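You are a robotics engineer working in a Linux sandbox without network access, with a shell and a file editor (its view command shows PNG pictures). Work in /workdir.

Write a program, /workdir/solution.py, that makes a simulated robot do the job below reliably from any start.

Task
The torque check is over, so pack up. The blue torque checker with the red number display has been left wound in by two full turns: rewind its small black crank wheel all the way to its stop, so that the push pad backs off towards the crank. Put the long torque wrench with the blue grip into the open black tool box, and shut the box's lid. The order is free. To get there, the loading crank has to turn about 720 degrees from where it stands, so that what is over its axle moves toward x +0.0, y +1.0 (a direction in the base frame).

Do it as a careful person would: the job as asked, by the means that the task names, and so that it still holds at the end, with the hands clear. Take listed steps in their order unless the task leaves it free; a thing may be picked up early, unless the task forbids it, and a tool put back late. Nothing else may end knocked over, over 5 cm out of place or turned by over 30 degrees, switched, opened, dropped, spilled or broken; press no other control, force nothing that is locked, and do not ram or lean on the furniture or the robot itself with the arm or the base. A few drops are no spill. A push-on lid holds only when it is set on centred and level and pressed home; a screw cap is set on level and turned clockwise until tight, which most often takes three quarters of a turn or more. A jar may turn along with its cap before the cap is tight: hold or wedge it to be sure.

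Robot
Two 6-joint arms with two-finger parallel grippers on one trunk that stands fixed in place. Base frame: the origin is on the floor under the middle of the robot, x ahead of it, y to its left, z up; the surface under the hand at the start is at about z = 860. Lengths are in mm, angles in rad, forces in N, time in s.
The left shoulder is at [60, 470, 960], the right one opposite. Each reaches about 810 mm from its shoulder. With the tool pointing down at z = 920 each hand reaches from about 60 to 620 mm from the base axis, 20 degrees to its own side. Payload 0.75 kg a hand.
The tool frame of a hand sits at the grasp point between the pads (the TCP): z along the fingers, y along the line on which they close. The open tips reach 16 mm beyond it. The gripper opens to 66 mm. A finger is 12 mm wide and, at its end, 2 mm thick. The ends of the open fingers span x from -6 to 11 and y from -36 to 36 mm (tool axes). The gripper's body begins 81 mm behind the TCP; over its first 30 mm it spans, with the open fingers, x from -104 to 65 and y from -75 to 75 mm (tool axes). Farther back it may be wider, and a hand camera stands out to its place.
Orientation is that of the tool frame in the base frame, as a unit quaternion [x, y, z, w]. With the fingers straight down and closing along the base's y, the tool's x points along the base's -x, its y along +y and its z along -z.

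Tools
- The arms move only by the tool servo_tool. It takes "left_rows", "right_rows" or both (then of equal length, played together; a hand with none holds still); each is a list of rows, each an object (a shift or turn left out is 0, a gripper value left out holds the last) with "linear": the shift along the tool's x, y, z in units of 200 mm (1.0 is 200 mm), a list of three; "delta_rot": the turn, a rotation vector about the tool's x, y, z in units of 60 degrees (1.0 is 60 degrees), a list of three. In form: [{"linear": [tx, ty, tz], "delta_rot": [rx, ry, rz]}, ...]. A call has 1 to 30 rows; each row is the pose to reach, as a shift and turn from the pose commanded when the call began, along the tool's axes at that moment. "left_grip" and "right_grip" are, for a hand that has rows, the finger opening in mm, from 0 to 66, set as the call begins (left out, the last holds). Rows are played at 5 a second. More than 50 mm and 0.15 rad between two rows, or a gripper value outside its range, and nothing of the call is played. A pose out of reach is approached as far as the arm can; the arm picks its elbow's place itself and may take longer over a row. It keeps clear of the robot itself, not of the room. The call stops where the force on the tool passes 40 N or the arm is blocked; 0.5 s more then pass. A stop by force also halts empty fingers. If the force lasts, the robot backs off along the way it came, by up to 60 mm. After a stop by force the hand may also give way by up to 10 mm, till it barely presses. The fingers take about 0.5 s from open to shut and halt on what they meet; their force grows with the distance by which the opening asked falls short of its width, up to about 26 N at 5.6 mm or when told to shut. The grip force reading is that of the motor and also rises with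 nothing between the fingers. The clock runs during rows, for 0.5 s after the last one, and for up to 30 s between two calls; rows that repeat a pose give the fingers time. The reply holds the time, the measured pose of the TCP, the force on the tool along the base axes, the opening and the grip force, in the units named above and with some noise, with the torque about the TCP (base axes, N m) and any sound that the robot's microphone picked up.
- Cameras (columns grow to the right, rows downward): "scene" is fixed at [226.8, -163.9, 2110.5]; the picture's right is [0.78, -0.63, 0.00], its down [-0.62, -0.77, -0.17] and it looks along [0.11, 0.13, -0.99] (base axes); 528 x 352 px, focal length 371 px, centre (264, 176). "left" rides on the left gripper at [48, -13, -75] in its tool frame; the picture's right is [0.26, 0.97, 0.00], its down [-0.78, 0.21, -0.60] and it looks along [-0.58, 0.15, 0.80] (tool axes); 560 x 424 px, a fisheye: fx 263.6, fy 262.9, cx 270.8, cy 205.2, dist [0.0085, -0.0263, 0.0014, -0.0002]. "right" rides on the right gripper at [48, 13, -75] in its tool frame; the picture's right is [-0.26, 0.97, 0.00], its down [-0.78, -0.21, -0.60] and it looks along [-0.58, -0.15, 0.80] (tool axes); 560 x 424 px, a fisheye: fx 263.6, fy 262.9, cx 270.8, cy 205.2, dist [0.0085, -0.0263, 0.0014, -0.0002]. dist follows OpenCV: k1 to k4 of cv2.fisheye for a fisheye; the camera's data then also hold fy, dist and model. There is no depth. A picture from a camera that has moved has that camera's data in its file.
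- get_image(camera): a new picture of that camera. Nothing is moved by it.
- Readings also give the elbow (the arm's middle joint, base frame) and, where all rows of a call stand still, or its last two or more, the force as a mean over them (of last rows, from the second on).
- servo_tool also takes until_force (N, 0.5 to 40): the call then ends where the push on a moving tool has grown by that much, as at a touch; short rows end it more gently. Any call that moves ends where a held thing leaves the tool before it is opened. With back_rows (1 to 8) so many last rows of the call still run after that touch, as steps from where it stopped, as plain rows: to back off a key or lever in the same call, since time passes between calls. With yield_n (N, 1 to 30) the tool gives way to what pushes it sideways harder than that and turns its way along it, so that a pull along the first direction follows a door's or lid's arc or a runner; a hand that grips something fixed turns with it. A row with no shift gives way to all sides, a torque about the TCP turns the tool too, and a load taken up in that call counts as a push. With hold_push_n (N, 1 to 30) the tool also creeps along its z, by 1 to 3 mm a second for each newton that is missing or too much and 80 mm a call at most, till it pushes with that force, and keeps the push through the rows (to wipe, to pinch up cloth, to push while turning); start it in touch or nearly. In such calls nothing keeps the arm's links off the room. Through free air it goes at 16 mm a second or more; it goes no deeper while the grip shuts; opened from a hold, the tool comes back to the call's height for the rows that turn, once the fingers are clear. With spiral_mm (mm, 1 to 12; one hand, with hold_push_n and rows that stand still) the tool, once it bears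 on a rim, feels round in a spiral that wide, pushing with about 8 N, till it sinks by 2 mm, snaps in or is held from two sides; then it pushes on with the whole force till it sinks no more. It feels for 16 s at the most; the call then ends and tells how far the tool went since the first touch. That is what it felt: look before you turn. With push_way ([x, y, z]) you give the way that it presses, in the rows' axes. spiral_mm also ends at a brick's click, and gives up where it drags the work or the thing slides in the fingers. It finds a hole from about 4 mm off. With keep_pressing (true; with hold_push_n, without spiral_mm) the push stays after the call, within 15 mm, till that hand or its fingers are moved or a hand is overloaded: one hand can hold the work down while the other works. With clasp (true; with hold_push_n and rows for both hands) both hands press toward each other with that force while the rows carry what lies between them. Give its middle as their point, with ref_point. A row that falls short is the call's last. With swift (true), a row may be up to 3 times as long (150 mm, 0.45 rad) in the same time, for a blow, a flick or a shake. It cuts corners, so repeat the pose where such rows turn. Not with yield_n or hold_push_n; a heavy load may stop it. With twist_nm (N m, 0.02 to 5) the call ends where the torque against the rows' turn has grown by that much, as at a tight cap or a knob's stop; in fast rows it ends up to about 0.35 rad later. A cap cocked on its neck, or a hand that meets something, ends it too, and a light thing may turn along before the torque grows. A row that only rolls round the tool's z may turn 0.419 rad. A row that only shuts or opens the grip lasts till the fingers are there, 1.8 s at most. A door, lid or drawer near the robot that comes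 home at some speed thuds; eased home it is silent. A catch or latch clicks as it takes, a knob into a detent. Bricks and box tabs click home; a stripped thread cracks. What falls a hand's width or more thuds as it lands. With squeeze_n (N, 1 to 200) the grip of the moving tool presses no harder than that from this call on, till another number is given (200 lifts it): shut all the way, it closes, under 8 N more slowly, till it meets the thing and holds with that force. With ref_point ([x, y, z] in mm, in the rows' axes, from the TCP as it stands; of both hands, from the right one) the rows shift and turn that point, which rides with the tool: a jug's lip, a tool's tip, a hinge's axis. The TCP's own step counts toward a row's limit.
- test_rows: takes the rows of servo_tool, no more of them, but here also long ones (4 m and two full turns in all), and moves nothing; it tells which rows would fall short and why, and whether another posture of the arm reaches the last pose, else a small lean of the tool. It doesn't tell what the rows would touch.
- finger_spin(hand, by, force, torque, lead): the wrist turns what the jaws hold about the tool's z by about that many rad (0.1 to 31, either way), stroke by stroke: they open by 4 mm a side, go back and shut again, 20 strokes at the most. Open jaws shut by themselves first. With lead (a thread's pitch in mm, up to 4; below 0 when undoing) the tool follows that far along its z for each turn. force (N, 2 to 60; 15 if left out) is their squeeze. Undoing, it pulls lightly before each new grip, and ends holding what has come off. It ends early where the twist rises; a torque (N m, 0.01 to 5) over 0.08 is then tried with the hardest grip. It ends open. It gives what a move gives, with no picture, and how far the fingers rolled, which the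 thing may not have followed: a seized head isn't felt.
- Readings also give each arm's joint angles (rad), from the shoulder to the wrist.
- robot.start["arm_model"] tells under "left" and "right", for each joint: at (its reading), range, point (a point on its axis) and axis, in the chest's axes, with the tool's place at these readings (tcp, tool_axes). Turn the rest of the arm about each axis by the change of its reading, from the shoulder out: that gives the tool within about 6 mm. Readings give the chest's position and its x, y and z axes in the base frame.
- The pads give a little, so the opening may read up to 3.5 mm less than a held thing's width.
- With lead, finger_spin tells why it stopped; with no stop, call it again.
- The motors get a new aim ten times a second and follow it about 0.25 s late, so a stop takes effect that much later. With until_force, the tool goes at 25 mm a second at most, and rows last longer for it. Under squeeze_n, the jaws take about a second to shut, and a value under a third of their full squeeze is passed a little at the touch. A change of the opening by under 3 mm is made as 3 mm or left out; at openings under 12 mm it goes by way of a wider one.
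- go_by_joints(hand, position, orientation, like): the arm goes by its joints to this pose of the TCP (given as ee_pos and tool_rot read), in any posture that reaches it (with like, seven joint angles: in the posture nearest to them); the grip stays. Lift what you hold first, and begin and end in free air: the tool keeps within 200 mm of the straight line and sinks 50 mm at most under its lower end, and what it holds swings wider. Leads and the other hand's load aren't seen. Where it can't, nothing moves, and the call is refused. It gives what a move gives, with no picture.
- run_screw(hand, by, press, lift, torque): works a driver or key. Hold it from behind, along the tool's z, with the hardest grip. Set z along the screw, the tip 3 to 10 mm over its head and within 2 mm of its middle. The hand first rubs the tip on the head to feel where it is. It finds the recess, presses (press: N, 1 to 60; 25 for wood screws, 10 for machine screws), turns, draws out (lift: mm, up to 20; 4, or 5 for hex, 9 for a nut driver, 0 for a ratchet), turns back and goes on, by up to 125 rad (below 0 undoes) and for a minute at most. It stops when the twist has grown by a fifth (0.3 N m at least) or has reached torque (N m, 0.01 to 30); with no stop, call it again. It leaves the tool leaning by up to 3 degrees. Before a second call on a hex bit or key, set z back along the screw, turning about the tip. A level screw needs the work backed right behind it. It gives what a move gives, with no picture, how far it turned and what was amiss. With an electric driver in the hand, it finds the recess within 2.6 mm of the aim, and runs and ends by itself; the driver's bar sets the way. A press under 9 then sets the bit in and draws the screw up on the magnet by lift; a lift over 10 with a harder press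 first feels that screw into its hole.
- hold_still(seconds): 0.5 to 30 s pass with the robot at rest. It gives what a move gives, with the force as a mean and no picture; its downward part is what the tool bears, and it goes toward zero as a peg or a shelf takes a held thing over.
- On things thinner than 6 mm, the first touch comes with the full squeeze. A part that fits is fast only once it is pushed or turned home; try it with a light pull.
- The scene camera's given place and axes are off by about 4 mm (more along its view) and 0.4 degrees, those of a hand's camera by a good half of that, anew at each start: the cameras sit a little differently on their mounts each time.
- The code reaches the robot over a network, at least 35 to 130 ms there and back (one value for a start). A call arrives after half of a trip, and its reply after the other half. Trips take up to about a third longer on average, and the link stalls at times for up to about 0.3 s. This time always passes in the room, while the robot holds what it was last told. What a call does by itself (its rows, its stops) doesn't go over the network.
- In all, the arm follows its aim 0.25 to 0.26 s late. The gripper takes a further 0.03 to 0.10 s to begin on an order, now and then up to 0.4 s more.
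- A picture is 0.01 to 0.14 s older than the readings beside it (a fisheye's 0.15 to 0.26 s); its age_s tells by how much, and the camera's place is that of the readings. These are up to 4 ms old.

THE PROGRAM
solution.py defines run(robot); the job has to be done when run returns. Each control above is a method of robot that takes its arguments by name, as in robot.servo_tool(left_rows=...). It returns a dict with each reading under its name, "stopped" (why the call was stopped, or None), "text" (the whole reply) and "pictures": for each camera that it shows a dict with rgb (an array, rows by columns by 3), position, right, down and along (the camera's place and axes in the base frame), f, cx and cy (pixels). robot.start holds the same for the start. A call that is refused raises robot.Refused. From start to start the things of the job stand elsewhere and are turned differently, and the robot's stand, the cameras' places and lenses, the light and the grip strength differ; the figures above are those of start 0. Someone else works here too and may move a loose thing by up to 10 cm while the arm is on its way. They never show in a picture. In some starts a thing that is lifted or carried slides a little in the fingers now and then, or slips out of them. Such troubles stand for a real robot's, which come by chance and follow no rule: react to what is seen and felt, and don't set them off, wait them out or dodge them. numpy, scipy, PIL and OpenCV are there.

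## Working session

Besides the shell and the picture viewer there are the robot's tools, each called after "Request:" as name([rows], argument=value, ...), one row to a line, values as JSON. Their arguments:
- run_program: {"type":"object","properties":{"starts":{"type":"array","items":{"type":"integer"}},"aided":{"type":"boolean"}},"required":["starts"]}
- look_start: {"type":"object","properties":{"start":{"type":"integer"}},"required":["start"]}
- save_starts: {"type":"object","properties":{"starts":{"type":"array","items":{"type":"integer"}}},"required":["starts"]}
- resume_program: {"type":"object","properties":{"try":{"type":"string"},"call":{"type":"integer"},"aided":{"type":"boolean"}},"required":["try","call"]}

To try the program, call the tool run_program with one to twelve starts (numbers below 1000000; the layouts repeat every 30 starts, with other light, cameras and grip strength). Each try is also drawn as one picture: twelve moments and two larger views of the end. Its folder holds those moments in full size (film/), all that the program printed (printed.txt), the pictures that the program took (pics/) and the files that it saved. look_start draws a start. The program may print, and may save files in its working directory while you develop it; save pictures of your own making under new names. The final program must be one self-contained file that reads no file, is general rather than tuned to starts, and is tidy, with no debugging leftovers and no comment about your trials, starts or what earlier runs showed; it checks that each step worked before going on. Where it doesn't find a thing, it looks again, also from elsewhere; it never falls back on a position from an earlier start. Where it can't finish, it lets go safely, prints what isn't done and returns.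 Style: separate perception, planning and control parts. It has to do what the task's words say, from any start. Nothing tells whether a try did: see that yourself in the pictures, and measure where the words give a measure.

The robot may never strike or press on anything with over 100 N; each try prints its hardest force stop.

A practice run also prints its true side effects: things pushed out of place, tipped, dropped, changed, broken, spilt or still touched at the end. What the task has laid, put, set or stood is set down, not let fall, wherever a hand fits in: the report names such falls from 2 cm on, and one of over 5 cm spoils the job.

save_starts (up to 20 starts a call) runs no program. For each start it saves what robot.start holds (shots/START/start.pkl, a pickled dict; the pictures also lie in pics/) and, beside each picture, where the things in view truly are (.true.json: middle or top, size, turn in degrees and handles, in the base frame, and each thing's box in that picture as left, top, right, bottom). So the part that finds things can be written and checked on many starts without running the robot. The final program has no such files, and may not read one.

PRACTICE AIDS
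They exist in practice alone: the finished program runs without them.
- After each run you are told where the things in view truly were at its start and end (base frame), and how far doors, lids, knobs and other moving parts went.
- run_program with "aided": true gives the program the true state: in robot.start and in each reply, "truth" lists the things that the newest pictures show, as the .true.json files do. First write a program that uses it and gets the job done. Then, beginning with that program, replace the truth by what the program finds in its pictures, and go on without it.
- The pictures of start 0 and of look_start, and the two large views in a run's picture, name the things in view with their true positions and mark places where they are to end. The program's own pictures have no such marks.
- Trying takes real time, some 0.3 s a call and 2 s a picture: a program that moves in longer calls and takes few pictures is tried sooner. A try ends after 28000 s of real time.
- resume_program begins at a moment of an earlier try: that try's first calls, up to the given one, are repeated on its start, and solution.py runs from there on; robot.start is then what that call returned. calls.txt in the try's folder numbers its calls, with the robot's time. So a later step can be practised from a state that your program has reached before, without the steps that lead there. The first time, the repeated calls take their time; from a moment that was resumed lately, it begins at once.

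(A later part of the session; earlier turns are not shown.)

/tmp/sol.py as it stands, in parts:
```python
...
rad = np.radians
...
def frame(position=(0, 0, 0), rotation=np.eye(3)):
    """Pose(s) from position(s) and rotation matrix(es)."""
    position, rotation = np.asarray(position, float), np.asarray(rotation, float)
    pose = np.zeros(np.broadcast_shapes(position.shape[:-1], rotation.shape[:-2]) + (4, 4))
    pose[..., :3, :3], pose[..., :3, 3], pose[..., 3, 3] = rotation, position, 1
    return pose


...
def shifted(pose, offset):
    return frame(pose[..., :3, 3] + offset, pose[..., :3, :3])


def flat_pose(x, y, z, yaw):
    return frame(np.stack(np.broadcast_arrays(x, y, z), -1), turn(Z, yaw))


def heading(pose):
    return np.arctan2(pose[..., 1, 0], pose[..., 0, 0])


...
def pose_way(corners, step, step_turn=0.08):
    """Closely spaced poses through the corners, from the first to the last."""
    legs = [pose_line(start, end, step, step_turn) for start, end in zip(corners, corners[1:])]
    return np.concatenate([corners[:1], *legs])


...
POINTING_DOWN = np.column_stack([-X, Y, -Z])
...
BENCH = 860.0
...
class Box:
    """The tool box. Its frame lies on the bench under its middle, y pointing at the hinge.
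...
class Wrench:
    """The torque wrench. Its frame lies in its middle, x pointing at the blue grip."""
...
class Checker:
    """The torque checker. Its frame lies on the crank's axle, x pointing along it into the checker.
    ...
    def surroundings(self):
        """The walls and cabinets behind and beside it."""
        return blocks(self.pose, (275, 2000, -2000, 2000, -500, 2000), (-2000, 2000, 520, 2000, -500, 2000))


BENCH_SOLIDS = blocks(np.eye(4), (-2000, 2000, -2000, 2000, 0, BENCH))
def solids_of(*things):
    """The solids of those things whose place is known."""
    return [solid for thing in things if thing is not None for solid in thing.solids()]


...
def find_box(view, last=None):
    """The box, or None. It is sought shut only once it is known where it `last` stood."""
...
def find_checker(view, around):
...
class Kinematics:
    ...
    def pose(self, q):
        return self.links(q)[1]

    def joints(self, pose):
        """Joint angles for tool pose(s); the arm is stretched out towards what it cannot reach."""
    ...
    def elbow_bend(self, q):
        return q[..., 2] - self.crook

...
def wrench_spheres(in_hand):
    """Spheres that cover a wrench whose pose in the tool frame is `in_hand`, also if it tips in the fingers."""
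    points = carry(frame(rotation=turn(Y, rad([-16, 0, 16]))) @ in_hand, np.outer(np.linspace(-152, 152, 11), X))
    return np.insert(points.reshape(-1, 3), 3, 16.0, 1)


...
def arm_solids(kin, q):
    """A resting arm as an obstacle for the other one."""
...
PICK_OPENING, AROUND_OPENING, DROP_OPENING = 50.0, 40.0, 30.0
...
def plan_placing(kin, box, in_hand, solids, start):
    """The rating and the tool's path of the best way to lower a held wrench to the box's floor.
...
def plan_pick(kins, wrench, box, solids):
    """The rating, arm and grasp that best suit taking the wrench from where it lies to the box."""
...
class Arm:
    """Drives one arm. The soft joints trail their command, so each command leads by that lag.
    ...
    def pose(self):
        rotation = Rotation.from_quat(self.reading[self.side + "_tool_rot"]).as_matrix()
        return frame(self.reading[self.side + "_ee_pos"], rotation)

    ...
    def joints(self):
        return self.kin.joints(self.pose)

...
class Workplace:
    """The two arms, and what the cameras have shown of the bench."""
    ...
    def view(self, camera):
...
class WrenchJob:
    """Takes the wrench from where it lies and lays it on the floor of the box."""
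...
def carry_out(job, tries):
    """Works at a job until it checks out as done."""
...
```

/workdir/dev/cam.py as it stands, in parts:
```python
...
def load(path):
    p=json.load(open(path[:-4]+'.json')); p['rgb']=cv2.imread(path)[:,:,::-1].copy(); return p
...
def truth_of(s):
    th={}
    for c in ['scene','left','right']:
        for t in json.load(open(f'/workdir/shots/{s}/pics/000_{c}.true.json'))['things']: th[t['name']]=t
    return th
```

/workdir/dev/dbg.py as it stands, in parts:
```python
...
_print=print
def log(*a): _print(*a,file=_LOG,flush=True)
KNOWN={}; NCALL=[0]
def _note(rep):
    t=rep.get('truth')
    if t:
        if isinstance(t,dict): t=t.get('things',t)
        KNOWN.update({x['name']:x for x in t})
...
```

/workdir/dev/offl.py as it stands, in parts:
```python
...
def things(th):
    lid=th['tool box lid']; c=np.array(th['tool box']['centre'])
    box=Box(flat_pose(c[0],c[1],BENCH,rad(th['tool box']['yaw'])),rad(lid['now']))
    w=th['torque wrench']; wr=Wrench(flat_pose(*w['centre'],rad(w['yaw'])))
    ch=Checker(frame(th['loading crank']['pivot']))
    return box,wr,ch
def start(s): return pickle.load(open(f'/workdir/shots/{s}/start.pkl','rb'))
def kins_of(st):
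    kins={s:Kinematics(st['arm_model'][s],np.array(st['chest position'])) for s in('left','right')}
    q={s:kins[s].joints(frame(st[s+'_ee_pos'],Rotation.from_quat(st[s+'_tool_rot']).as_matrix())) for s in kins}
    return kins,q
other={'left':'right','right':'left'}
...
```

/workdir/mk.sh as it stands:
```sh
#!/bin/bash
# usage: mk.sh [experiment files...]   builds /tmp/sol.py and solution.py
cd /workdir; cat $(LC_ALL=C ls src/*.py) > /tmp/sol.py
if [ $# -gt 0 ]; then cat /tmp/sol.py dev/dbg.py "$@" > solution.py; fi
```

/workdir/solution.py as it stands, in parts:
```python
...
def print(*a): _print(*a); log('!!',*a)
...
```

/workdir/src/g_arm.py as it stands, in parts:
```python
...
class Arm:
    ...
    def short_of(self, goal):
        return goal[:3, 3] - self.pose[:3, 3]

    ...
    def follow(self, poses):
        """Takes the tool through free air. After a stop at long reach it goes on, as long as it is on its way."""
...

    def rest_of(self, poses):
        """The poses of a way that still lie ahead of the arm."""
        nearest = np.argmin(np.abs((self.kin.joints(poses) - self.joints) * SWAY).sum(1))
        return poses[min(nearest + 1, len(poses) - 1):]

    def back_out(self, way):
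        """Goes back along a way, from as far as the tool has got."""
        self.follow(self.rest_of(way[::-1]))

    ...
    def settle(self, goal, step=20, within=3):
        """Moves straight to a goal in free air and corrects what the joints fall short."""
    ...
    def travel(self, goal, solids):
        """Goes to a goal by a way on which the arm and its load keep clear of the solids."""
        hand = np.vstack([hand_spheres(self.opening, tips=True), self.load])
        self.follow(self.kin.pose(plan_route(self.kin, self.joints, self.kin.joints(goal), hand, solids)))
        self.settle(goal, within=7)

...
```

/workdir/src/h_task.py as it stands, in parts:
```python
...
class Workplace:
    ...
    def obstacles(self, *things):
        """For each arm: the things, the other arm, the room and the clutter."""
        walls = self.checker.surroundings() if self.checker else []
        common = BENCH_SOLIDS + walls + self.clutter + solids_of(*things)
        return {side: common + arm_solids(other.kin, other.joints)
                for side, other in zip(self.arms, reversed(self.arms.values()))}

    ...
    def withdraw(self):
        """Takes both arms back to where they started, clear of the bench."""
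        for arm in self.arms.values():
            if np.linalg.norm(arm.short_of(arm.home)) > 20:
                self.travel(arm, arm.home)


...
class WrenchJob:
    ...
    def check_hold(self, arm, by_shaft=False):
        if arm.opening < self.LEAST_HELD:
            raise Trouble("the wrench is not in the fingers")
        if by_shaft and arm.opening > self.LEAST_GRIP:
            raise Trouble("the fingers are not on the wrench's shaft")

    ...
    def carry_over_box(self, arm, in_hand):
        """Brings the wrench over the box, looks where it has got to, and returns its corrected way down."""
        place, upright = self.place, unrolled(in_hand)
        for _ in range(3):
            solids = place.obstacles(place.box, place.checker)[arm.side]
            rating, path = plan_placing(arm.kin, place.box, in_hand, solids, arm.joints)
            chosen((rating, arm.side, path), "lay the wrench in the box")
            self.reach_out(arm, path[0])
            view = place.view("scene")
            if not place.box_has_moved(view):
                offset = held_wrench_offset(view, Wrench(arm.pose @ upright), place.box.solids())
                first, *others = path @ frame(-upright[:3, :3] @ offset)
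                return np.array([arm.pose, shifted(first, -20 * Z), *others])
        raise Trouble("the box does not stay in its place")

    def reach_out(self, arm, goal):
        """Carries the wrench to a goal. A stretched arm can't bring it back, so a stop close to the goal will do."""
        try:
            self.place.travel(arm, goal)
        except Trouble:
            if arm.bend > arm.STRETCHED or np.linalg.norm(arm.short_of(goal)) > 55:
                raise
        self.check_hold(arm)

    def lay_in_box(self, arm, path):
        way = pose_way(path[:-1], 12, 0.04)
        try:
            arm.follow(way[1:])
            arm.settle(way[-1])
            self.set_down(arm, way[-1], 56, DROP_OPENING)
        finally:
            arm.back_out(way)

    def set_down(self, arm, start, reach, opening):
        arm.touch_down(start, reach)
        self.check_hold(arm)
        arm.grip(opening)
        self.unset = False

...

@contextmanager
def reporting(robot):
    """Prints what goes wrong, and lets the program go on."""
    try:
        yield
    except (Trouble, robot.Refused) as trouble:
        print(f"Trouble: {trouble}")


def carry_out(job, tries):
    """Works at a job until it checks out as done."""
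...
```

```bash
cd /workdir && cat dev/x_lay.py; cat lg.py; cat dev/x_in.py | head -30
```

```text
def go_on(place,job,arm,in_hand):
    job.lay_in_box(arm,job.carry_over_box(arm,in_hand))
    place.go_home(arm)
import sys,glob,re
# usage: lg.py RUN [pattern] : compact log; consecutive lines of one step are merged
def show(d,pat=None,full=False):
    L=open(d+'/log.txt').read().split('\n'); out=[]; prev=None; n=0
    for l in L:
        l=l.replace('_run_module_as_main>','').replace('>settle>move','>settle').replace('settle>move','settle'); l=re.sub(r' +',' ',l).replace('[ ','[').replace('. ',' ').replace(' ]',']')
        w=l.split(' ')
        key=w[2] if len(w)>3 and w[0].isdigit() else None
        note=key and re.search('heard|stopped|left the',l)
        if key and key==prev and not full and not note and not last_note: n+=1; out[-1]=l+' x%d'%n
        else: n=1; out.append(l)
        prev=key; last_note=note
    for l in out:
        if not pat or re.search(pat,l): print(l[:210])
if __name__=='__main__':
    full='-f' in sys.argv; a=[x for x in sys.argv if x!='-f']
    for d in sorted(glob.glob('/workdir/runs/%s_*'%a[1])): print('==',d[14:]); show(d,a[2] if len(a)>2 else None,full)
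def run(robot):
    _note(robot.start)
    arm=Arm(robot,'right'); kin=arm.kin; arm.load=np.ones((1,4))
    arm.commanded=kin.pose(np.array([0.92,0.744,0.727,0.469,0.528,-0.718])); top=arm.joints
    def d(s,e): return np.array([0,s,e,0,-s-e,0])
    def go(cs,js,name):
        cs=[arm.joints]+[top+d(*c) for c in cs]
        ok=arm.attempt(kin.pose(np.concatenate([joint_line(a,b,js) for a,b in zip(cs,cs[1:])]))); R=arm.reading
        _print(name,'ok' if ok else R['stopped'][:17],'e%.2f'%arm.bend,(arm.joints-top)[1:3].round(3).tolist(),arm.pose[:3,3].round(),np.round(R['right_force']),'t%.0f'%R['time_s'])
        return ok
    for name,cs in (('B',[(0.03,0.03),(-0.3,-0.05),(-0.26,-0.05),(-0.24,0.5)]),('A',[(0.03,0.01),(-0.3,0.5)]),('C',[(0.03,0.08),(-0.08,-0.05),(-0.3,-0.05),(-0.26,-0.05),(-0.24,0.5)]),('D',[(0.0,0.12),(-0.12,-0.05),(-0.3,-0.05),(-0.26,-0.05),(-0.24,0.5)])):
        go(cs,0.03,name)
        go([(0,0)],0.03,' out')
        robot.hold_still(seconds=6)
```

```bash
cd /workdir && cat > dev/x_lay2.py <<'E'
import pickle as _pk
def run(robot):
    _note(robot.start)
    place=Workplace(robot); arm=place.arms['right']
    for a in place.arms.values():
        a.home=frame((300,470 if a.side=='left' else -470,1158),POINTING_DOWN)
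    R=robot.start; log(R['text'][:900])
    b=KNOWN['tool box']; w=KNOWN['torque wrench']; log(b,w)
    S=_pk.load(open('/workdir/shots/5/start.pkl','rb')) if False else None
    v=place.view('scene'); place.scene=v
    place.box=find_box(v); place.checker=find_checker(v,solids_of(place.box))
    log(arm.pose,arm.joints)
E
./mk.sh dev/x_lay2.py; ls shots | tr '\n' ' '; cat dev/offl.py | head -40; cat dev/t_215.py | head -40
```

```text
0 1 10 100 101 102 103 104 105 106 107 108 109 11 12 120 121 122 123 124 125 126 127 128 129 13 130 131 132 133 134 135 136 137 138 139 14 15 16 17 18 19 2 3 4 5 6 7 8 9 90 91 92 93 94 95 96 97 98 99 import sys,pickle,json,time; sys.path.insert(0,'/tmp'); sys.path.insert(0,'/workdir/dev')
import numpy as np
from sol import *
from cam import truth_of
np.set_printoptions(precision=2,suppress=True,linewidth=220)
def things(th):
    lid=th['tool box lid']; c=np.array(th['tool box']['centre'])
    box=Box(flat_pose(c[0],c[1],BENCH,rad(th['tool box']['yaw'])),rad(lid['now']))
    w=th['torque wrench']; wr=Wrench(flat_pose(*w['centre'],rad(w['yaw'])))
    ch=Checker(frame(th['loading crank']['pivot']))
    return box,wr,ch
def start(s): return pickle.load(open(f'/workdir/shots/{s}/start.pkl','rb'))
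def kins_of(st):
    kins={s:Kinematics(st['arm_model'][s],np.array(st['chest position'])) for s in('left','right')}
    q={s:kins[s].joints(frame(st[s+'_ee_pos'],Rotation.from_quat(st[s+'_tool_rot']).as_matrix())) for s in kins}
    return kins,q
other={'left':'right','right':'left'}
import cv2
from cam import load,gamma
sys.path.insert(0,'/workdir'); from mont import mont
NOSPH=np.zeros((0,4))
def robot_spheres(st):
    kins,q=kins_of(st)
    return np.vstack([np.column_stack(arm_spheres(kins[s],q[s],hand_spheres(66,True))) for s in kins])
def overlay(view,model,values,k=2.5,size=(400,400),centre=None,g=0.7):
    poses=model.poses(np.array(values,float)); solids=model.solids(np.array(values,float)); inv=np.linalg.inv(view.pose)
    pts=[]
    for pose,o in zip(poses,model.outlines):
        o=view.unhidden(pose,o,solids)
        if not len(o): continue
        c,w=view.agreement(pose[None],o,1.2)
        p=carry(inv@pose,o['at']); R=(inv@pose)[:3,:3]; n=unit(np.cross(o['along']@R.T,p)); n*=np.where((n*(o['out']@R.T)).sum(1)<0,-1,1)[:,None]
        u=np.stack(view.pixels(p+n*o['radius'][:,None]),-1); m=w[0]>0
        pts+=list(zip(u[m],c[0][m]))
    if centre is None: a=np.array([p[0] for p in pts]); centre=(a.min(0)+a.max(0))/2
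    M=np.array([[k,0,size[0]/2-centre[0]*k],[0,k,size[1]/2-centre[1]*k]])
    im=gamma(cv2.warpAffine(np.ascontiguousarray(view.picture['rgb'][:,:,::-1]),M,size,flags=cv2.INTER_CUBIC),g)
    for u,c in pts:
        v=M@[u[0],u[1],1]; cv2.circle(im,(int(v[0]*16),int(v[1]*16)),24,(0,255,0) if c>0.3 else (0,255,255) if c>0 else (0,0,255),-1,cv2.LINE_AA,4)
    return im
from offl import *
d='/workdir/runs/048_start215/pics/'
st=start(5); kins,q=kins_of(st)
v=View(load(d+'018_scene.png'),robot_spheres(st))
box=find_box(v); ch=find_checker(v,box.solids()); w=find_wrench(v,box,ch.solids())
print(box_values(box),w.pose[:3,3],np.degrees(heading(w.pose)),w.ends())
cl=find_clutter(v,solids_of(box,ch,w))
def obs(*t): return {s:BENCH_SOLIDS+ch.surroundings()+cl+solids_of(*t)+arm_solids(kins[other[s]],q[other[s]]) for s in kins}
S=obs(box,ch)
p=plan_pick(kins,w,box,S); print(p[0],p[1],p[2])
sh=free_slides(v,w); print(sh)
ps=plan_sliding(kins,w,box,S,sh); print(ps)
_,tool=wrist_view(d+'095_right.png','right',15); _,tool0=wrist_view(d+'093_right.png','right',15)
print(tool0,tool)
kin=kins['right']; in_hand=np.linalg.inv(p[2]); q0=kin.joints(tool)
r,path=plan_placing(kin,box,in_hand,S['right'],q0); print(r,path[0])
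ld=wrench_spheres(in_hand); hand=np.vstack([hand_spheres(15,True),ld])
route=plan_route(kin,q0,kin.joints(path[0]),hand,S['right'])
tb=Box(flat_pose(464,134,BENCH,rad(-103)),rad(105))
def gaps(pts,r,solids):
    return np.array([ (np.linalg.norm(np.maximum(np.abs((pts-p[:3,3])@p[:3,:3])-h,0),axis=1)-r).min() for p,h in solids])
for k,qq in enumerate([q0,*route]):
    t=kin.pose(qq); W=Wrench(t@in_hand); pts=carry(W.pose,np.outer(np.linspace(-153,153,30),X))
    g=gaps(pts,13,tb.solids())
    print(k,t[:3,3].round(),W.ends().round().tolist(),'%.0f'%clearance(kin,qq,hand,S['right']),'%.0f'%g.min(),g.argmin(),'e%.2f'%kin.elbow_bend(qq))
print('in box frame',carry(np.linalg.inv(box.pose),w.ends()))
```

```bash
cd /workdir && for f in 074_right 076_right 082_scene; do python - <<E
import json
d=json.load(open('runs/055_start245/pics/$f.json')); print('$f',{k:v for k,v in d.items()})
E
done; sed -n 95,215p solution.py
```

```text
074_right {'position': [428.2, -243.1, 901.5], 'right': [-0.0472, 0.9923, 0.1145], 'down': [0.201, -0.1029, 0.9742], 'along': [0.9784, 0.0691, -0.1946], 'f': 263.6, 'cx': 270.8, 'cy': 205.2, 'fy': 262.9, 'dist': [0.0085, -0.0263, 0.0014, -0.0002], 'model': 'fisheye', 'age_s': 0.223}
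076_right {'position': [428.5, -243.2, 1009.2], 'right': [-0.0439, 0.9923, 0.1159], 'down': [0.2126, -0.1041, 0.9716], 'along': [0.9761, 0.0672, -0.2063], 'f': 263.6, 'cx': 270.8, 'cy': 205.2, 'fy': 262.9, 'dist': [0.0085, -0.0263, 0.0014, -0.0002], 'model': 'fisheye', 'age_s': 0.236}
082_scene {'position': [301.1, -325.7, 2054.8], 'right': [0.9647, -0.2632, 0.0], 'down': [-0.2439, -0.8943, -0.3752], 'along': [0.0987, 0.362, -0.9269], 'f': 380.9, 'cx': 264.0, 'cy': 176.0, 'age_s': 0.092}


# ======================================================================================
# The things of the job: their shapes and where they stand
# ======================================================================================

BENCH = 860.0


def blocks(pose, *extents):
    """Solid blocks given by their (x0, x1, y0, y1, z0, z1) in a frame, as (pose, half size) pairs."""
    spans = np.array(extents, float).reshape(-1, 3, 2)
    return [(pose @ frame(span.mean(1)), (span[:, 1] - span[:, 0]) / 2) for span in spans]


@dataclass(frozen=True)
class Box:
    """The tool box. Its frame lies on the bench under its middle, y pointing at the hinge.

    The lid's frame lies on the hinge; the shut lid reaches out along -y and rises along z.
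    """
    pose: np.ndarray
    lid: float

    HALF_LENGTH, HALF_WIDTH, RIM, FLOOR = 198.0, 102.0, 123.0, 4.0
    FLOOR_HALF_LENGTH, FLOOR_HALF_WIDTH = 188.5, 92.5
    HINGE = np.array([0.0, 106.0, 124.0])
    LID_FRONT, LID_TOP = -209.0, 52.0
    WIDE_OPEN, FALLS_FROM, ON_CATCH = rad([105, 70, 2.2])
    BODY_SOLIDS = 5

    @property
    def is_open(self):
        return self.lid > self.ON_CATCH

    def lid_pose(self, angle=None):
        return self.pose @ frame(self.HINGE, turn(-X, self.lid if angle is None else angle))

    def solids(self):
        a, b, h, front, top = self.HALF_LENGTH, self.HALF_WIDTH, self.RIM, self.LID_FRONT, self.LID_TOP
        body = blocks(self.pose, (-a - 3, a + 3, -b - 5, -b + 3, 0, h), (-a - 3, a + 3, b - 3, b + 3, 0, h),
                      (-a - 3, -a + 3, -b, b, 0, h), (a - 3, a + 3, -b, b, 0, h), (-a, a, -b, b, 0, self.FLOOR))
        lid = blocks(self.lid_pose(), (-a, a, front, 0, top - 4, top), (-a, a, front - 4, front + 3, -6, top - 6),
                     (-a - 3, -a + 3, front, 0, 0, top), (a - 3, a + 3, front, 0, 0, top),
                     (-a, a, -6, 0, 0, top), (-80, 80, -122, -92, top, top + 35))
        return body + lid

    def holds(self, points):
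        """Tells for each point whether it lies within the walls."""
        return (np.abs(carry(np.linalg.inv(self.pose), points)[..., :2]) < (self.HALF_LENGTH, self.HALF_WIDTH)).all(-1)


@dataclass(frozen=True)
class Wrench:
    """The torque wrench. Its frame lies in its middle, x pointing at the blue grip."""
    pose: np.ndarray

    HALF_LENGTH, RADIUS, SHAFT_RADIUS, GRIP_FROM, HEAD_TO = 166.0, 13.0, 8.0, 57.0, -138.0
    BALANCE = 3.0

    def ends(self):
        return carry(self.pose, np.outer([-1, 1], X) * self.HALF_LENGTH)

    def solids(self):
        a, r = self.HALF_LENGTH, self.RADIUS
        return blocks(self.pose, (-a, a, -r, r, -r, r))


@dataclass(frozen=True)
class Checker:
    """The torque checker. Its frame lies on the crank's axle, x pointing along it into the checker.

    The crank's angle counts from the peg being on top, in the sense that winds the pad back.
    """
    pose: np.ndarray

    THROW, PEG_RADIUS, PEG_SPAN = 35.0, 8.0, (-68.0, -16.0)
    WHEEL_RADIUS, WHEEL_SPAN = 43.4, (-16.0, -5.3)
    PLATE = (39.0, 234.0, -116.0, 375.0, -53.0, -16.7)
    BEARING = (49.0, 77.5, -24.7, 24.7, -16.7, 13.0)
    ANVIL = (126.0, 149.4, -24.7, 24.7, -16.7, 13.0)
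    DISPLAY = (175.0, 240.0, 55.0, 285.0, -25.0, 95.0)
    RAILS, RAIL_RADIUS = ((83.4, -6.0), (129.6, -6.0)), 3.1
    AXLE_HEIGHT = 55.0

    @classmethod
    def peg(cls, angle, x):
        """Point(s) on the peg's axis, in the checker's frame."""
        return np.stack(np.broadcast_arrays(x, cls.THROW * np.sin(angle), cls.THROW * np.cos(angle)), -1)

    def solids(self, with_crank=True):
        r = self.WHEEL_RADIUS
        crank = [(self.PEG_SPAN[0], 55, -r, r, -r, r)] if with_crank else []
        return blocks(self.pose, self.PLATE, (49, 160, -45, 345, -25, 25), self.DISPLAY, *crank)

    def surroundings(self):
        """The walls and cabinets behind and beside it."""
        return blocks(self.pose, (275, 2000, -2000, 2000, -500, 2000), (-2000, 2000, 520, 2000, -500, 2000))


BENCH_SOLIDS = blocks(np.eye(4), (-2000, 2000, -2000, 2000, 0, BENCH))


def solids_of(*things):
    """The solids of those things whose place is known."""
    return [solid for thing in things if thing is not None for solid in thing.solids()]


def alike(one, other):
    """Tells whether two sightings of a thing (None where it was not seen) agree within the cameras' errors."""
    if one is None or other is None:
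        return one is other
    return (np.linalg.norm(one.pose[:3, 3] - other.pose[:3, 3]) < 12
            and abs(wrap(heading(one.pose) - heading(other.pose))) < rad(6))


# ======================================================================================
# Perception: outlines of the things are fitted to the edges in the pictures
# ======================================================================================

COOL, BLUE, LIGHT = range(3)
```

```bash
cd /workdir && cat > dev/x_wr.py <<'E'
def run(robot):
    _note(robot.start)
    place=Workplace(robot); wrench=WrenchJob(place)
    print(carry_out(wrench,3))
E
./mk.sh dev/x_wr.py
```

```text
(no output)
```

Request:
resume_program(try="runs/055_start245", call=5, aided=true)

```text
start 245: the program ran to its end; ended at 192 s after 89 calls; force stops 3, the hardest at 40 N; side effects: none; picture: runs/057_start245/film.png
truly, at the start (base frame, mm): loading crank middle [558.0, 420.0, 919.0], turned to 720.0 degrees (shut 0.0, open 1080.0); torque wrench middle [514.0, -233.0, 873.0], turned -168.0 degrees; tool box middle [464.0, 134.0, 921.0], turned -103.0 degrees; tool box lid middle [634.0, 94.0, 1077.0], turned to 105.0 degrees (shut 0.0, open 105.0); tool battery middle [600.0, -341.0, 892.0], turned -90.0 degrees; red rag middle [503.0, -701.0, 861.0], its own corners [[374.0, -638.0, 861.0], [436.0, -825.0, 862.0], [625.0, -763.0, 861.0], [563.0, -576.0, 861.0]], 100% lying open; torque checker push pad middle [674.0, 420.0, 919.0], slid to -0.0 (shut 0.0, open 26.0)
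truly, at the end (base frame, mm): loading crank middle [558.0, 420.0, 919.0], turned to 720.0 degrees (shut 0.0, open 1080.0); torque wrench middle [476.0, 126.0, 877.0], turned -105.0 degrees; tool box middle [464.0, 134.0, 922.0], turned -103.0 degrees; tool box lid middle [634.0, 94.0, 1077.0], turned to 105.0 degrees (shut 0.0, open 105.0); tool battery middle [600.0, -341.0, 892.0], turned -90.0 degrees; red rag middle [503.0, -701.0, 861.0], its own corners [[374.0, -638.0, 861.0], [436.0, -825.0, 862.0], [625.0, -763.0, 861.0], [563.0, -576.0, 861.0]], 100% lying open; torque checker push pad middle [674.0, 420.0, 919.0], slid to -0.0 (shut 0.0, open 26.0)
truly, parts that move: loading crank turns from 0 (shut) to 1080 (open) degrees: 720 at the start, 720 to 720 on the way, 720 at the end; tool box lid turns from 0 (shut) to 105 (open) degrees: 105 at the start, 105 to 105 on the way, 105 at the end; torque checker push pad slides from 0 (shut) to 26 (open) mm: -0 at the start, -0 to -0 on the way, -0 at the end; thirty millimetre black bolt drawer slides from 0 (shut) to 126 (open) mm: 0 at the start, 0 to 0 on the way, 0 at the end; twelve millimetre black bolt drawer slides from 0 (shut) to 126 (open) mm: 0 at the start, 0 to 0 on the way, 0 at the end; twelve millimetre brass bolt drawer slides from 0 (shut) to 126 (open) mm: 0 at the start, 0 to 0 on the way, 0 at the end; thirty millimetre stainless bolt drawer slides from 0 (shut) to 126 (open) mm: 0 at the start, 0 to 0 on the way, 0 at the end; battery charger power switch turns from 0 (shut) to 90 (open) degrees: 0 at the start, 0 to 0 on the way, 0 at the end
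Trouble: the wrench is not where it was
True
```

```bash
cd /workdir && python lg.py 057 -f | grep -v "regrip\|pinch" | cut -c1-230
```

```text
== 057_start245
 # find_box [452 135.5 860] -103.0 lid 106 w134 q0.54 
 # find_checker [558.8 420.6 915] -0.1 w204 q0.59 
 # find_wrench [502.5 -231.9 873] -168.3 w82 q0.59 w76 q0.04 
 # plan_pick -4 right z[-0.64 0.07 -0.76] x[0.8 0.1 -0.6]
 # plan_sliding -1 ('right', array([90., 0., 4.]), array([0., 0., -1.]), array([67.2, 59.9, 0]))
 # plan_lifting [0 0 110.]
34 r take>approach>grip 4 [297.8 -470.2 1165.6] o49.9 F [6 0 -1] e1.37 W[514, -233, 873] -168/0 p0 B[464, 134] -103 L105.0
38 r approach>travel>travel 13 [493.6 -234 992] o49.9 F [2 2 7] e1.61 W[514, -233, 873] -168/0 p0 B[464, 134] -103 L105.0
38 r travel>settle 1 [495.4 -231.2 993.6] o49.9 F [-9 -6 -1] e1.60 W[514, -233, 873] -168/0 p0 B[464, 134] -103 L105.0
39 r travel>settle 1 [496.2 -229.7 990.5] o49.9 F [-10 -7 -2] e1.60 W[514, -233, 873] -168/0 p0 B[464, 134] -103 L105.0
 # find_box [451.9 135.5 860] -103.0 lid 106 w134 q0.54 w87 q0.16 w87 q0.19 
 # find_wrench None w11 q0.45 w76 q0.04 
!! Trouble: the wrench is not where it was
46 r withdraw>travel>travel 14 [296.7 -467.7 1168.5] o49.9 F [0 2 -9] e1.37 W[514, -233, 873] -168/0 p0 B[464, 134] -103 L105.0
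 # find_box [451.9 135.5 860] -103.0 lid 106 w134 q0.54 w87 q0.16 w87 q0.18 
 # find_checker [558.9 420.4 915] -0.1 w204 q0.59 
 # find_wrench [502.5 -231.8 873] -168.3 w82 q0.58 w77 q0.04 
 # plan_pick -4 right z[-0.64 0.07 -0.76] x[0.8 0.1 -0.6]
 # plan_sliding -1 ('right', array([90., 0., 4.]), array([0., 0., -1.]), array([67.2, 59.9, 0]))
 # plan_lifting [0 0 110.]
58 r take>approach>grip 4 [295.3 -467.7 1171.8] o49.9 F [5 0 -1] e1.37 W[514, -233, 873] -168/0 p0 B[464, 134] -103 L105.0
62 r approach>travel>travel 13 [496.7 -233.8 989.1] o49.9 F [3 2 6] e1.60 W[514, -233, 873] -168/0 p0 B[464, 134] -103 L105.0
 # find_box [451.9 135.5 860] -103.0 lid 106 w134 q0.54 w87 q0.16 w87 q0.19 
 # find_wrench None w9 q0.50 w73 q-0.04 
67 r approach>settle 4 [496.8 -232.7 932.5] o49.9 F [2 3 6] e1.69 W[514, -233, 873] -168/0 p0 B[464, 134] -103 L105.0
 # find_box [452 135.6 860] -103.0 lid 106 w134 q0.54 w87 q0.16 w87 q0.20 
 # find_wrench None w9 q0.50 w78 q0.04 
 # sight_lying_wrench [503.1 -234.5 873] -166.8 w55 q0.45 [-18.93 2.28 0 0.02 -0]
72 r approach>settle 1 [498 -237.3 921.8] o49.9 F [1 3 7] e1.72 W[514, -233, 873] -168/0 p0 B[464, 134] -103 L105.0
73 r take>come_down>grip 4 [497.7 -237.7 920] o40.0 F [-4 -2 3] e1.72 W[514, -233, 873] -168/0 p0 B[464, 134] -103 L105.0
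74 r take>come_down>move 3 [497.4 -236.7 898.5] o40.0 F [4 2 7] e1.74 W[514, -233, 873] -168/0 p0 B[464, 134] -103 L105.0
75 r take>come_down>touch_down 1 [497.4 -235.8 894.4] o40.0 F [4 3 6] e1.75 W[514, -233, 873] -168/0 p0 B[464, 134] -103 L105.0
76 r take>come_down>touch_down 1 [496.9 -235.9 890] o40.0 F [2 3 6] e1.75 W[514, -233, 873] -168/0 p0 B[464, 134] -103 L105.0
77 r take>come_down>touch_down 1 [497 -236.2 885.7] o40.0 F [3 2 6] e1.76 W[514, -233, 873] -168/0 p0 B[464, 134] -103 L105.0
78 r take>come_down>touch_down 1 [496.8 -236.3 881.7] o40.0 F [2 1 6] e1.76 W[514, -233, 873] -168/0 p0 B[464, 134] -103 L105.0
78 r take>come_down>touch_down 1 [497.2 -236 880.1] o39.7 F [0 2 10] e1.76 W[514, -233, 873] -168/0 p0 B[464, 134] -103 L105.0
79 r take>come_down>touch_down 1 [497.6 -235.7 880.1] o39.4 F [-5 -1 15] e1.77 W[514, -233, 873] -168/0 p0 B[464, 134] -103 L105.0
80 r come_down>touch_down>relax 1 [497.9 -235.9 880.2] o40.0 F [2 2 -2] e1.77 W[514, -233, 873] -168/0 p0 B[464, 134] -103 L105.0
127 r lift 12 [503.6 -238 984.8] o15.4 F [0 -1 -16] e1.62 W[514, -241, 979] -168/1 p1 B[464, 134] -103 L105.0
 # held_wrench_droop 0
140 r reach_out>travel>travel 56 [460.3 117.3 1101.5] o15.4 F [-22 -23 -10] e0.70 W[472, 120, 1113] -105/32 p30 B[464, 134] -103 L105.0
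 # find_box [451.9 135.6 860] -103.0 lid 106 w131 q0.52 w61 q0.27 w71 q0.31 
 # held_wrench_offset [-0.5 -1.8 0] w34 q0.85 [-0.48 -1.79 0 -0.04 0]
154 r lay_in_box 55 [463.7 113.4 899] o15.4 F [8 10 1] e0.52 W[471, 121, 902] -104/9 p2 B[464, 134] -103 L105.0 stopped in row 24 (right hand): the force on the tool passed its limit at 40 N (the readin
156 r lay_in_box 3 [461.9 116.5 899.9] o15.4 F [5 6 0] e0.51 W[469, 124, 903] -104/8 p3 B[464, 134] -103 L105.0 stopped in row 3 (right hand): the force on the tool passed its limit at 40 N (the reading
157 r lay_in_box 3 [461.3 116.1 902.3] o15.4 F [6 9 1] e0.50 W[468, 124, 905] -104/8 p3 B[464, 134] -103 L105.0 stopped in row 3 (right hand): the force on the tool passed its limit at 40 N (the reading
158 r lay_in_box 2 [463.5 115.3 905] o15.4 F [-19 -27 -6] e0.49 W[470, 123, 908] -104/9 p2 B[464, 134] -103 L105.0
159 r lay_in_box>set_down>touch_down 2 [462.3 116.3 893.8] o15.4 F [4 6 4] e0.49 W[469, 125, 897] -104/8 p2 B[464, 134] -103 L105.0
160 r lay_in_box>set_down>touch_down 3 [462.6 115 889] o15.4 F [20 26 -4] e0.51 W[470, 123, 892] -104/8 p2 B[464, 134] -103 L105.0
161 r lay_in_box>set_down>touch_down 1 [462.6 115.6 888.8] o15.4 F [8 10 -4] e0.51 W[470, 124, 892] -104/8 p2 B[464, 134] -103 L105.0
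162 r lay_in_box>set_down>touch_down 1 [461.8 115.5 885.4] o15.4 F [16 22 -3] e0.53 W[469, 123, 888] -104/8 p2 B[464, 134] -103 L105.0
163 r lay_in_box>set_down>touch_down 2 [463 117 887.] o15.4 F [4 7 -1] e0.53 W[470, 125, 890] -104/9 p3 B[464, 134] -103 L105.0
164 r lay_in_box>set_down>touch_down 2 [462 117.1 876.9] o15.4 F [-4 -3 1] e0.54 W[469, 125, 880] -104/8 p2 B[464, 134] -103 L105.0
165 r lay_in_box>set_down>touch_down 1 [462.7 116.3 876.1] o15.4 F [-3 -5 -2] e0.54 W[470, 124, 879] -104/8 p1 B[464, 134] -103 L105.0
166 r lay_in_box>set_down>touch_down 1 [463.7 117.9 875.7] o15.4 F [10 14 9] e0.55 W[471, 126, 878] -104/8 p1 B[464, 134] -103 L105.0
167 r lay_in_box>set_down>touch_down 1 [463.8 118.2 875.6] o15.4 F [-12 -16 4] e0.55 W[472, 126, 878] -105/8 p1 B[464, 134] -103 L105.0
168 r lay_in_box>set_down>touch_down 1 [464 118.3 875.5] o15.4 F [14 17 13] e0.56 W[472, 126, 878] -105/8 p1 B[464, 134] -103 L105.0
168 r set_down>touch_down>relax 2 [465.4 119.1 876.3] o15.4 F [7 10 0] e0.55 W[474, 127, 879] -105/8 p1 B[464, 134] -103 L105.0
170 r lay_in_box>set_down>grip 4 [466.6 118.7 876.9] o30.4 F [3 5 0] e0.55 W[476, 126, 877] -105/0 p0 B[464, 134] -103 L105.0
182 r lay_in_box>back_out 51 [465.1 114.8 1092] o30.4 F [-15 -16 -6] e0.73 W[476, 126, 877] -105/0 p0 B[464, 134] -103 L105.0
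192 r withdraw>travel>travel 45 [298.6 -472.5 1159.1] o30.4 F [12 0 11] e1.40 W[476, 126, 877] -105/0 p0 B[464, 134] -103 L105.0
 # find_box [451.9 135.6 860] -103.0 lid 106 w134 q0.54 w87 q0.21 w87 q0.27 
 # find_checker [558.9 420.5 915] -0.1 w204 q0.59 
 # find_wrench [463.7 125.5 877] -104.3 w9 q0.50 w76 q0.76 
!! True
```

```bash
cd /workdir && cat dev/t_plan.py | head -30; cat > dev/t_far.py <<'E'
from offl import *
for s in range(20):
    st=start(s); kins,q=kins_of(st); th=truth_of(f'/workdir/shots/{s}')
    box,w,ch=things(th)
    S={k:BENCH_SOLIDS+ch.surroundings()+solids_of(box,ch)+arm_solids(kins[other[k]],q[other[k]]) for k in kins}
    r,side,g=plan_pick(kins,w,box,S); kin=kins[side]
    lifted=kin.joints(shifted(w.pose@g,110*Z))
    pr,path=plan_placing(kin,box,np.linalg.inv(g),S[side],lifted)
    print(s,'box',box.pose[:2,3],'%.0f'%np.degrees(heading(box.pose)),'w',w.pose[:2,3],'%.0f %.0f'%(r,pr),side,'d%.0f'%np.linalg.norm((box.pose[:3,3]-kin.shoulder)[:2]),'pitch %.0f'%np.degrees(np.arcsin(g[0,2])),kin.elbow_bend(kin.joints(path)),'left reach %.0f'%np.linalg.norm((w.pose[:3,3]-kins['left'].shoulder)[:2]))
E
grep -n "def truth_of" -A8 dev/cam.py
```

```text
from offl import *
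what=sys.argv[1]
tl=lambda P: int(np.degrees(np.arccos(min(1,-P[2,2]))))
for s in map(int,sys.argv[2:]):
    st=start(s); box,wr,ch=things(truth_of(s)); kins,q=kins_of(st)
    fixed={sd:ch.solids()+BENCH_SOLIDS+ch.surroundings()+arm_solids(kins[other[sd]],q[other[sd]]) for sd in kins}
    sol={sd:fixed[sd]+box.solids() for sd in kins}
    t=time.time(); out=[s,box.pose[:2,3].round(),int(np.degrees(heading(box.pose)))]
    if 'w' in what:
        r,side,g=plan_pick(kins,wr,box,sol); out+=['pick %.0f'%r,side]
        if side:
            K=kins[side]; inh=np.linalg.inv(g); up=shifted(wr.pose@g,Z*LOOK_HEIGHT); rt,path=plan_placing(K,box,inh,sol[side],K.joints(up))
            out+=[g[:3,2],'place %.0f'%rt,'tip %.0f'%np.degrees(np.arcsin((path[0]@inh)[2,0]))]
            if np.isfinite(rt): out+=['cl %.0f elbow %.2f'%(clearance(K,K.joints(path),hand_spheres(30,False),sol[side]).min(),(K.joints(path)[:,2]-K.crook).min())]
    if 'l' in what:
        r,side,p=plan_tipping(kins,q,box,fixed); K=kins[side]; out+=['tip %.0f'%r,side[0],tl(p[0]),(np.linalg.inv(box.lid_pose())@p[1])[:3,3].round(),'len %.0f el %.2f'%(np.linalg.norm(p[-1,:3,3]-p[1,:3,3]),(K.joints(p)[:,2]-K.crook).min())]
        r,side,p=plan_pressing(kins,q,replace(box,lid=0.04),fixed); out+=['| press %.0f'%r,side[0],tl(p[0])]
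    if 'c' in what:
        sh=replace(box,lid=0.0); r,side,a=plan_cranking(kins,ch,{sd:BENCH_SOLIDS+ch.surroundings()+arm_solids(kins[other[sd]],q[other[sd]])+sh.solids() for sd in kins}); out+=['| crank %.0f'%r,side[0],int(np.degrees(np.arctan2(-a[1,2],-a[2,2]))),int(np.degrees(np.arcsin(a[0,2]))),a[0,0]<0]
    print(*out,'t %.1f'%(time.time()-t))
28:def truth_of(s):
29-    th={}
30-    for c in ['scene','left','right']:
31-        for t in json.load(open(f'/workdir/shots/{s}/pics/000_{c}.true.json'))['things']: th[t['name']]=t
32-    return th
```

```bash
cd /workdir && sed -i "s#truth_of(f'/workdir/shots/{s}')#truth_of(s)#" dev/t_far.py && cd dev && python t_far.py; cd ..; cat > dev/x_probe.py <<'E'
def run(robot):
    s=robot.start; a=Arm(robot,'right')
    _print(s['time_s'],a.pose[:3,3],'%.2f'%a.bend,s['right_force'],s['text'].split('\n')[-1][:60],[(t['centre'],t['foot_top_z']) for t in s.get('truth') or [] if 'wrench' in t['name']])
E
./mk.sh dev/x_probe.py
```

```text
0 box [ 447. -216.] -18 w [ 414. -419.] 22 22 right d463 pitch 8 [1.06 1.28 1.38 1.38 1.36 1.4 ] left reach 957
1 box [421. -66.] -74 w [ 424. -356.] 14 21 right d542 pitch 32 [0.89 1.09 1.17 1.17 1.16 1.19] left reach 902
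2 box [406.  97.] 85 w [ 420. -245.] 15 17 right d664 pitch 40 [0.87 1.05 1.09 0.92 0.77 0.81] left reach 800
3 box [329.  70.] -90 w [ 400. -204.] 14 14 right d604 pitch 16 [0.83 1.07 1.12 0.91 0.74 0.79] left reach 755
4 box [440.   9.] 91 w [ 472. -353.] 9 7 right d611 pitch -32 [0.83 1.03 1.07 0.95 0.84 0.88] left reach 920
5 box [464. 134.] -103 w [ 514. -233.] -8 -10 right d727 pitch -45 [0.73 0.9  0.95 0.76 0.56 0.6 ] left reach 837
6 box [404. 151.] -101 w [ 480. -184.] 6 4 right d710 pitch -40 [0.75 0.94 0.98 0.76 0.55 0.59] left reach 777
7 box [395. -60.] -97 w [ 465. -382.] 22 22 right d530 pitch -16 [0.95 1.17 1.27 1.24 1.2  1.24] left reach 943
8 box [424. 110.] -88 w [ 536. -183.] 4 4 right d685 pitch -40 [0.67 0.87 0.92 0.75 0.59 0.63] left reach 808
9 box [383. 160.] 82 w [ 441. -108.] -2 5 right d708 pitch -40 [0.75 0.94 0.98 0.77 0.56 0.6 ] left reach 692
10 box [470. -84.] 79 w [ 546. -415.] 14 12 right d563 pitch -24 [0.89 1.1  1.17 1.09 1.02 1.05] left reach 1010
11 box [319. 112.] 89 w [ 399. -293.] 20 20 right d637 pitch 32 [0.78 1.   1.07 0.95 0.83 0.87] left reach 835
12 box [414.  20.] -90 w [ 423. -383.] 21 21 right d605 pitch -32 [0.77 0.98 1.08 1.05 1.   1.04] left reach 927
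13 box [411.   2.] -86 w [ 456. -342.] 20 19 right d588 pitch -24 [0.78 1.01 1.09 1.01 0.93 0.97] left reach 903
14 box [363. -80.] -90 w [ 461. -389.] 23 22 right d494 pitch 0 [0.8  1.06 1.18 1.16 1.12 1.16] left reach 948
15 box [431. 106.] -98 w [ 515. -184.] 3 10 right d685 pitch 40 [0.8  0.99 1.03 0.85 0.68 0.71] left reach 797
16 box [ 456. -112.] -35 w [ 497. -413.] 15 12 right d534 pitch 24 [0.78 1.   1.09 1.12 1.14 1.17] left reach 985
17 box [388. 107.] 85 w [ 410. -280.] 16 16 right d664 pitch 40 [0.9  1.07 1.11 0.95 0.8  0.83] left reach 828
18 box [431. -70.] 58 w [ 498. -350.] 19 19 right d545 pitch 0 [0.86 1.13 1.18 0.95 0.76 0.82] left reach 930
19 box [415. -48.] -90 w [ 442. -371.] 22 21 right d551 pitch 24 [0.89 1.11 1.2  1.18 1.14 1.18] left reach 924
```

Request:
resume_program(try="runs/055_start245", call=69, aided=true)

```text
start 245: the program ran to its end; ended at 139 s after 0 calls; force stops 2, the hardest at 40 N; side effects: wrench is still touched; wrench does not stay where it was left; picture: runs/058_start245/film.png
truly, at the start (base frame, mm): loading crank middle [558.0, 420.0, 919.0], turned to 720.0 degrees (shut 0.0, open 1080.0); torque wrench middle [514.0, -233.0, 873.0], turned -168.0 degrees; tool box middle [464.0, 134.0, 921.0], turned -103.0 degrees; tool box lid middle [634.0, 94.0, 1077.0], turned to 105.0 degrees (shut 0.0, open 105.0); tool battery middle [600.0, -341.0, 892.0], turned -90.0 degrees; red rag middle [503.0, -701.0, 861.0], its own corners [[374.0, -638.0, 861.0], [436.0, -825.0, 862.0], [625.0, -763.0, 861.0], [563.0, -576.0, 861.0]], 100% lying open; torque checker push pad middle [674.0, 420.0, 919.0], slid to -0.0 (shut 0.0, open 26.0)
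truly, at the end (base frame, mm): loading crank middle [558.0, 420.0, 919.0], turned to 720.0 degrees (shut 0.0, open 1080.0); torque wrench middle [469.0, 124.0, 921.0], turned -104.0 degrees; tool box middle [464.0, 134.0, 921.0], turned -103.0 degrees; tool box lid middle [634.0, 94.0, 1077.0], turned to 105.0 degrees (shut 0.0, open 105.0); torque checker push pad middle [674.0, 420.0, 919.0], slid to -0.0 (shut 0.0, open 26.0)
truly, parts that move: loading crank turns from 0 (shut) to 1080 (open) degrees: 720 at the start, 720 to 720 on the way, 720 at the end; tool box lid turns from 0 (shut) to 105 (open) degrees: 105 at the start, 105 to 105 on the way, 105 at the end; torque checker push pad slides from 0 (shut) to 26 (open) mm: -0 at the start, -0 to -0 on the way, -0 at the end; thirty millimetre black bolt drawer slides from 0 (shut) to 126 (open) mm: 0 at the start, 0 to 0 on the way, 0 at the end; twelve millimetre black bolt drawer slides from 0 (shut) to 126 (open) mm: 0 at the start, 0 to 0 on the way, 0 at the end; twelve millimetre brass bolt drawer slides from 0 (shut) to 126 (open) mm: 0 at the start, 0 to 0 on the way, 0 at the end; thirty millimetre stainless bolt drawer slides from 0 (shut) to 126 (open) mm: 0 at the start, 0 to 0 on the way, 0 at the end; sixteen millimetre brass bolt drawer slides from 0 (shut) to 126 (open) mm: 0 at the start, 0 to 0 on the way, 0 at the end
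139.2 [463.8 123.7 918.4] 0.48 [7.3, 10.6, 1.6] stopped in row 8 (right hand): the force on the tool passed  [([469.0, 125.0, 921.0], [893.0, 949.0])]
```

Request:
resume_program(try="runs/055_start245", call=77, aided=true)

```text
start 245: the program ran to its end; ended at 149 s after 0 calls; force stops 9, the hardest at 40 N; side effects: wrench is still touched; wrench does not stay where it was left; picture: runs/059_start245/film.png
truly, at the start (base frame, mm): loading crank middle [558.0, 420.0, 919.0], turned to 720.0 degrees (shut 0.0, open 1080.0); torque wrench middle [514.0, -233.0, 873.0], turned -168.0 degrees; tool box middle [464.0, 134.0, 921.0], turned -103.0 degrees; tool box lid middle [634.0, 94.0, 1077.0], turned to 105.0 degrees (shut 0.0, open 105.0); tool battery middle [600.0, -341.0, 892.0], turned -90.0 degrees; red rag middle [503.0, -701.0, 861.0], its own corners [[374.0, -638.0, 861.0], [436.0, -825.0, 862.0], [625.0, -763.0, 861.0], [563.0, -576.0, 861.0]], 100% lying open; torque checker push pad middle [674.0, 420.0, 919.0], slid to -0.0 (shut 0.0, open 26.0)
truly, at the end (base frame, mm): loading crank middle [558.0, 420.0, 919.0], turned to 720.0 degrees (shut 0.0, open 1080.0); torque wrench middle [468.0, 126.0, 914.0], turned -104.0 degrees; tool box middle [464.0, 134.0, 921.0], turned -103.0 degrees; tool box lid middle [634.0, 94.0, 1077.0], turned to 105.0 degrees (shut 0.0, open 105.0); torque checker push pad middle [674.0, 420.0, 919.0], slid to -0.0 (shut 0.0, open 26.0)
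truly, parts that move: loading crank turns from 0 (shut) to 1080 (open) degrees: 720 at the start, 720 to 720 on the way, 720 at the end; tool box lid turns from 0 (shut) to 105 (open) degrees: 105 at the start, 105 to 105 on the way, 105 at the end; torque checker push pad slides from 0 (shut) to 26 (open) mm: -0 at the start, -0 to -0 on the way, -0 at the end
149.4 [463.2 124.3 911.4] 0.38 [3.1, 6.1, 0.6] stopped in row 2 (right hand): the force on the tool passed  [([468.0, 126.0, 914.0], [893.0, 934.0])]
```

```bash
cd /workdir && cp -r src old/src_v055 && python - <<'E'
import re
p='src/g_arm.py'; s=open(p).read()
s=s.replace('''    def rest_of(self, poses):''','''    @contextmanager
    def carrying_to(self, goal):
        """For moves with a load. A stretched arm can't bring it back, so there a stop close to the goal will do."""
        try:
            yield
        except Trouble:
            if self.bend > self.STRETCHED or np.linalg.norm(self.short_of(goal)) > 55:
                raise

    def rest_of(self, poses):''')
open(p,'w').write(s)
p='src/h_task.py'; s=open(p).read()
s=s.replace('''            self.reach_out(arm, path[0])
''','''            with arm.carrying_to(path[0]):
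                place.travel(arm, path[0])
            self.check_hold(arm)
''')
a=s.index('    def reach_out'); b=s.index('    def lay_in_box')
s=s[:a]+s[b:]
s=s.replace('''            arm.follow(way[1:])
            arm.settle(way[-1])
            self.set_down''','''            with arm.carrying_to(way[-1]):
                arm.follow(way[1:])
                arm.settle(way[-1])
            self.set_down''')
open(p,'w').write(s)
E
cat > dev/x_lay2.py <<'E'
def run(robot):
    _note(robot.start)
    place=Workplace(robot); arm=place.arms['right']; job=WrenchJob(place)
    for a in place.arms.values():
        a.home=frame((300,470 if a.side=='left' else -470,1158),POINTING_DOWN)
    place.box=Box(flat_pose(452,135.5,BENCH,rad(-103)),rad(106)); place.checker=Checker(frame((558.8,420.6,915)))
    w=Wrench(flat_pose(502.5,-231.8,873,rad(-168.3))); S=place.obstacles(place.box,place.checker)
    _,side,g=plan_pick(place.kins,w,place.box,S); inh=np.linalg.inv(g)
    r,path=plan_placing(arm.kin,place.box,inh,S['right'],arm.kin.joints(shifted(w.pose@g,110*Z)))
    way=pose_way(path[:-1],12,0.04); arm.load=wrench_spheres(inh); log(way[-1],arm.pose)
    job.set_down(arm,way[-1],56,DROP_OPENING); arm.back_out(way); place.withdraw()
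E
./mk.sh dev/x_lay2.py; diff -r old/src_v055 src
```

```text
diff -r old/src_v055/g_arm.py src/g_arm.py
98a99,107
>     @contextmanager
>     def carrying_to(self, goal):
>         """For moves with a load. A stretched arm can't bring it back, so there a stop close to the goal will do."""
>         try:
>             yield
>         except Trouble:
>             if self.bend > self.STRETCHED or np.linalg.norm(self.short_of(goal)) > 55:
>                 raise
> 
diff -r old/src_v055/h_task.py src/h_task.py
253c253,255
<             self.reach_out(arm, path[0])
---
>             with arm.carrying_to(path[0]):
>                 place.travel(arm, path[0])
>             self.check_hold(arm)
261,269d262
<     def reach_out(self, arm, goal):
<         """Carries the wrench to a goal. A stretched arm can't bring it back, so a stop close to the goal will do."""
<         try:
<             self.place.travel(arm, goal)
<         except Trouble:
<             if arm.bend > arm.STRETCHED or np.linalg.norm(arm.short_of(goal)) > 55:
<                 raise
<         self.check_hold(arm)
< 
273,274c266,268
<             arm.follow(way[1:])
<             arm.settle(way[-1])
---
>             with arm.carrying_to(way[-1]):
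>                 arm.follow(way[1:])
>                 arm.settle(way[-1])
```

Request:
resume_program(try="runs/055_start245", call=77, aided=true)

```text
start 245: the program ran to its end; ended at 189 s after 17 calls; force stops 6, the hardest at 40 N; side effects: none; picture: runs/060_start245/film.png
truly, at the start (base frame, mm): loading crank middle [558.0, 420.0, 919.0], turned to 720.0 degrees (shut 0.0, open 1080.0); torque wrench middle [514.0, -233.0, 873.0], turned -168.0 degrees; tool box middle [464.0, 134.0, 921.0], turned -103.0 degrees; tool box lid middle [634.0, 94.0, 1077.0], turned to 105.0 degrees (shut 0.0, open 105.0); tool battery middle [600.0, -341.0, 892.0], turned -90.0 degrees; red rag middle [503.0, -701.0, 861.0], its own corners [[374.0, -638.0, 861.0], [436.0, -825.0, 862.0], [625.0, -763.0, 861.0], [563.0, -576.0, 861.0]], 100% lying open; torque checker push pad middle [674.0, 420.0, 919.0], slid to -0.0 (shut 0.0, open 26.0)
truly, at the end (base frame, mm): loading crank middle [558.0, 420.0, 919.0], turned to 720.0 degrees (shut 0.0, open 1080.0); torque wrench middle [469.0, 120.0, 877.0], turned -104.0 degrees; tool box middle [464.0, 134.0, 922.0], turned -103.0 degrees; tool box lid middle [634.0, 94.0, 1077.0], turned to 105.0 degrees (shut 0.0, open 105.0); tool battery middle [600.0, -341.0, 892.0], turned -90.0 degrees; red rag middle [503.0, -701.0, 861.0], its own corners [[374.0, -638.0, 861.0], [436.0, -825.0, 862.0], [625.0, -763.0, 861.0], [563.0, -576.0, 861.0]], 100% lying open; torque checker push pad middle [674.0, 420.0, 919.0], slid to -0.0 (shut 0.0, open 26.0)
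truly, parts that move: loading crank turns from 0 (shut) to 1080 (open) degrees: 720 at the start, 720 to 720 on the way, 720 at the end; tool box lid turns from 0 (shut) to 105 (open) degrees: 105 at the start, 105 to 105 on the way, 105 at the end; torque checker push pad slides from 0 (shut) to 26 (open) mm: -0 at the start, -0 to -0 on the way, -0 at the end
```

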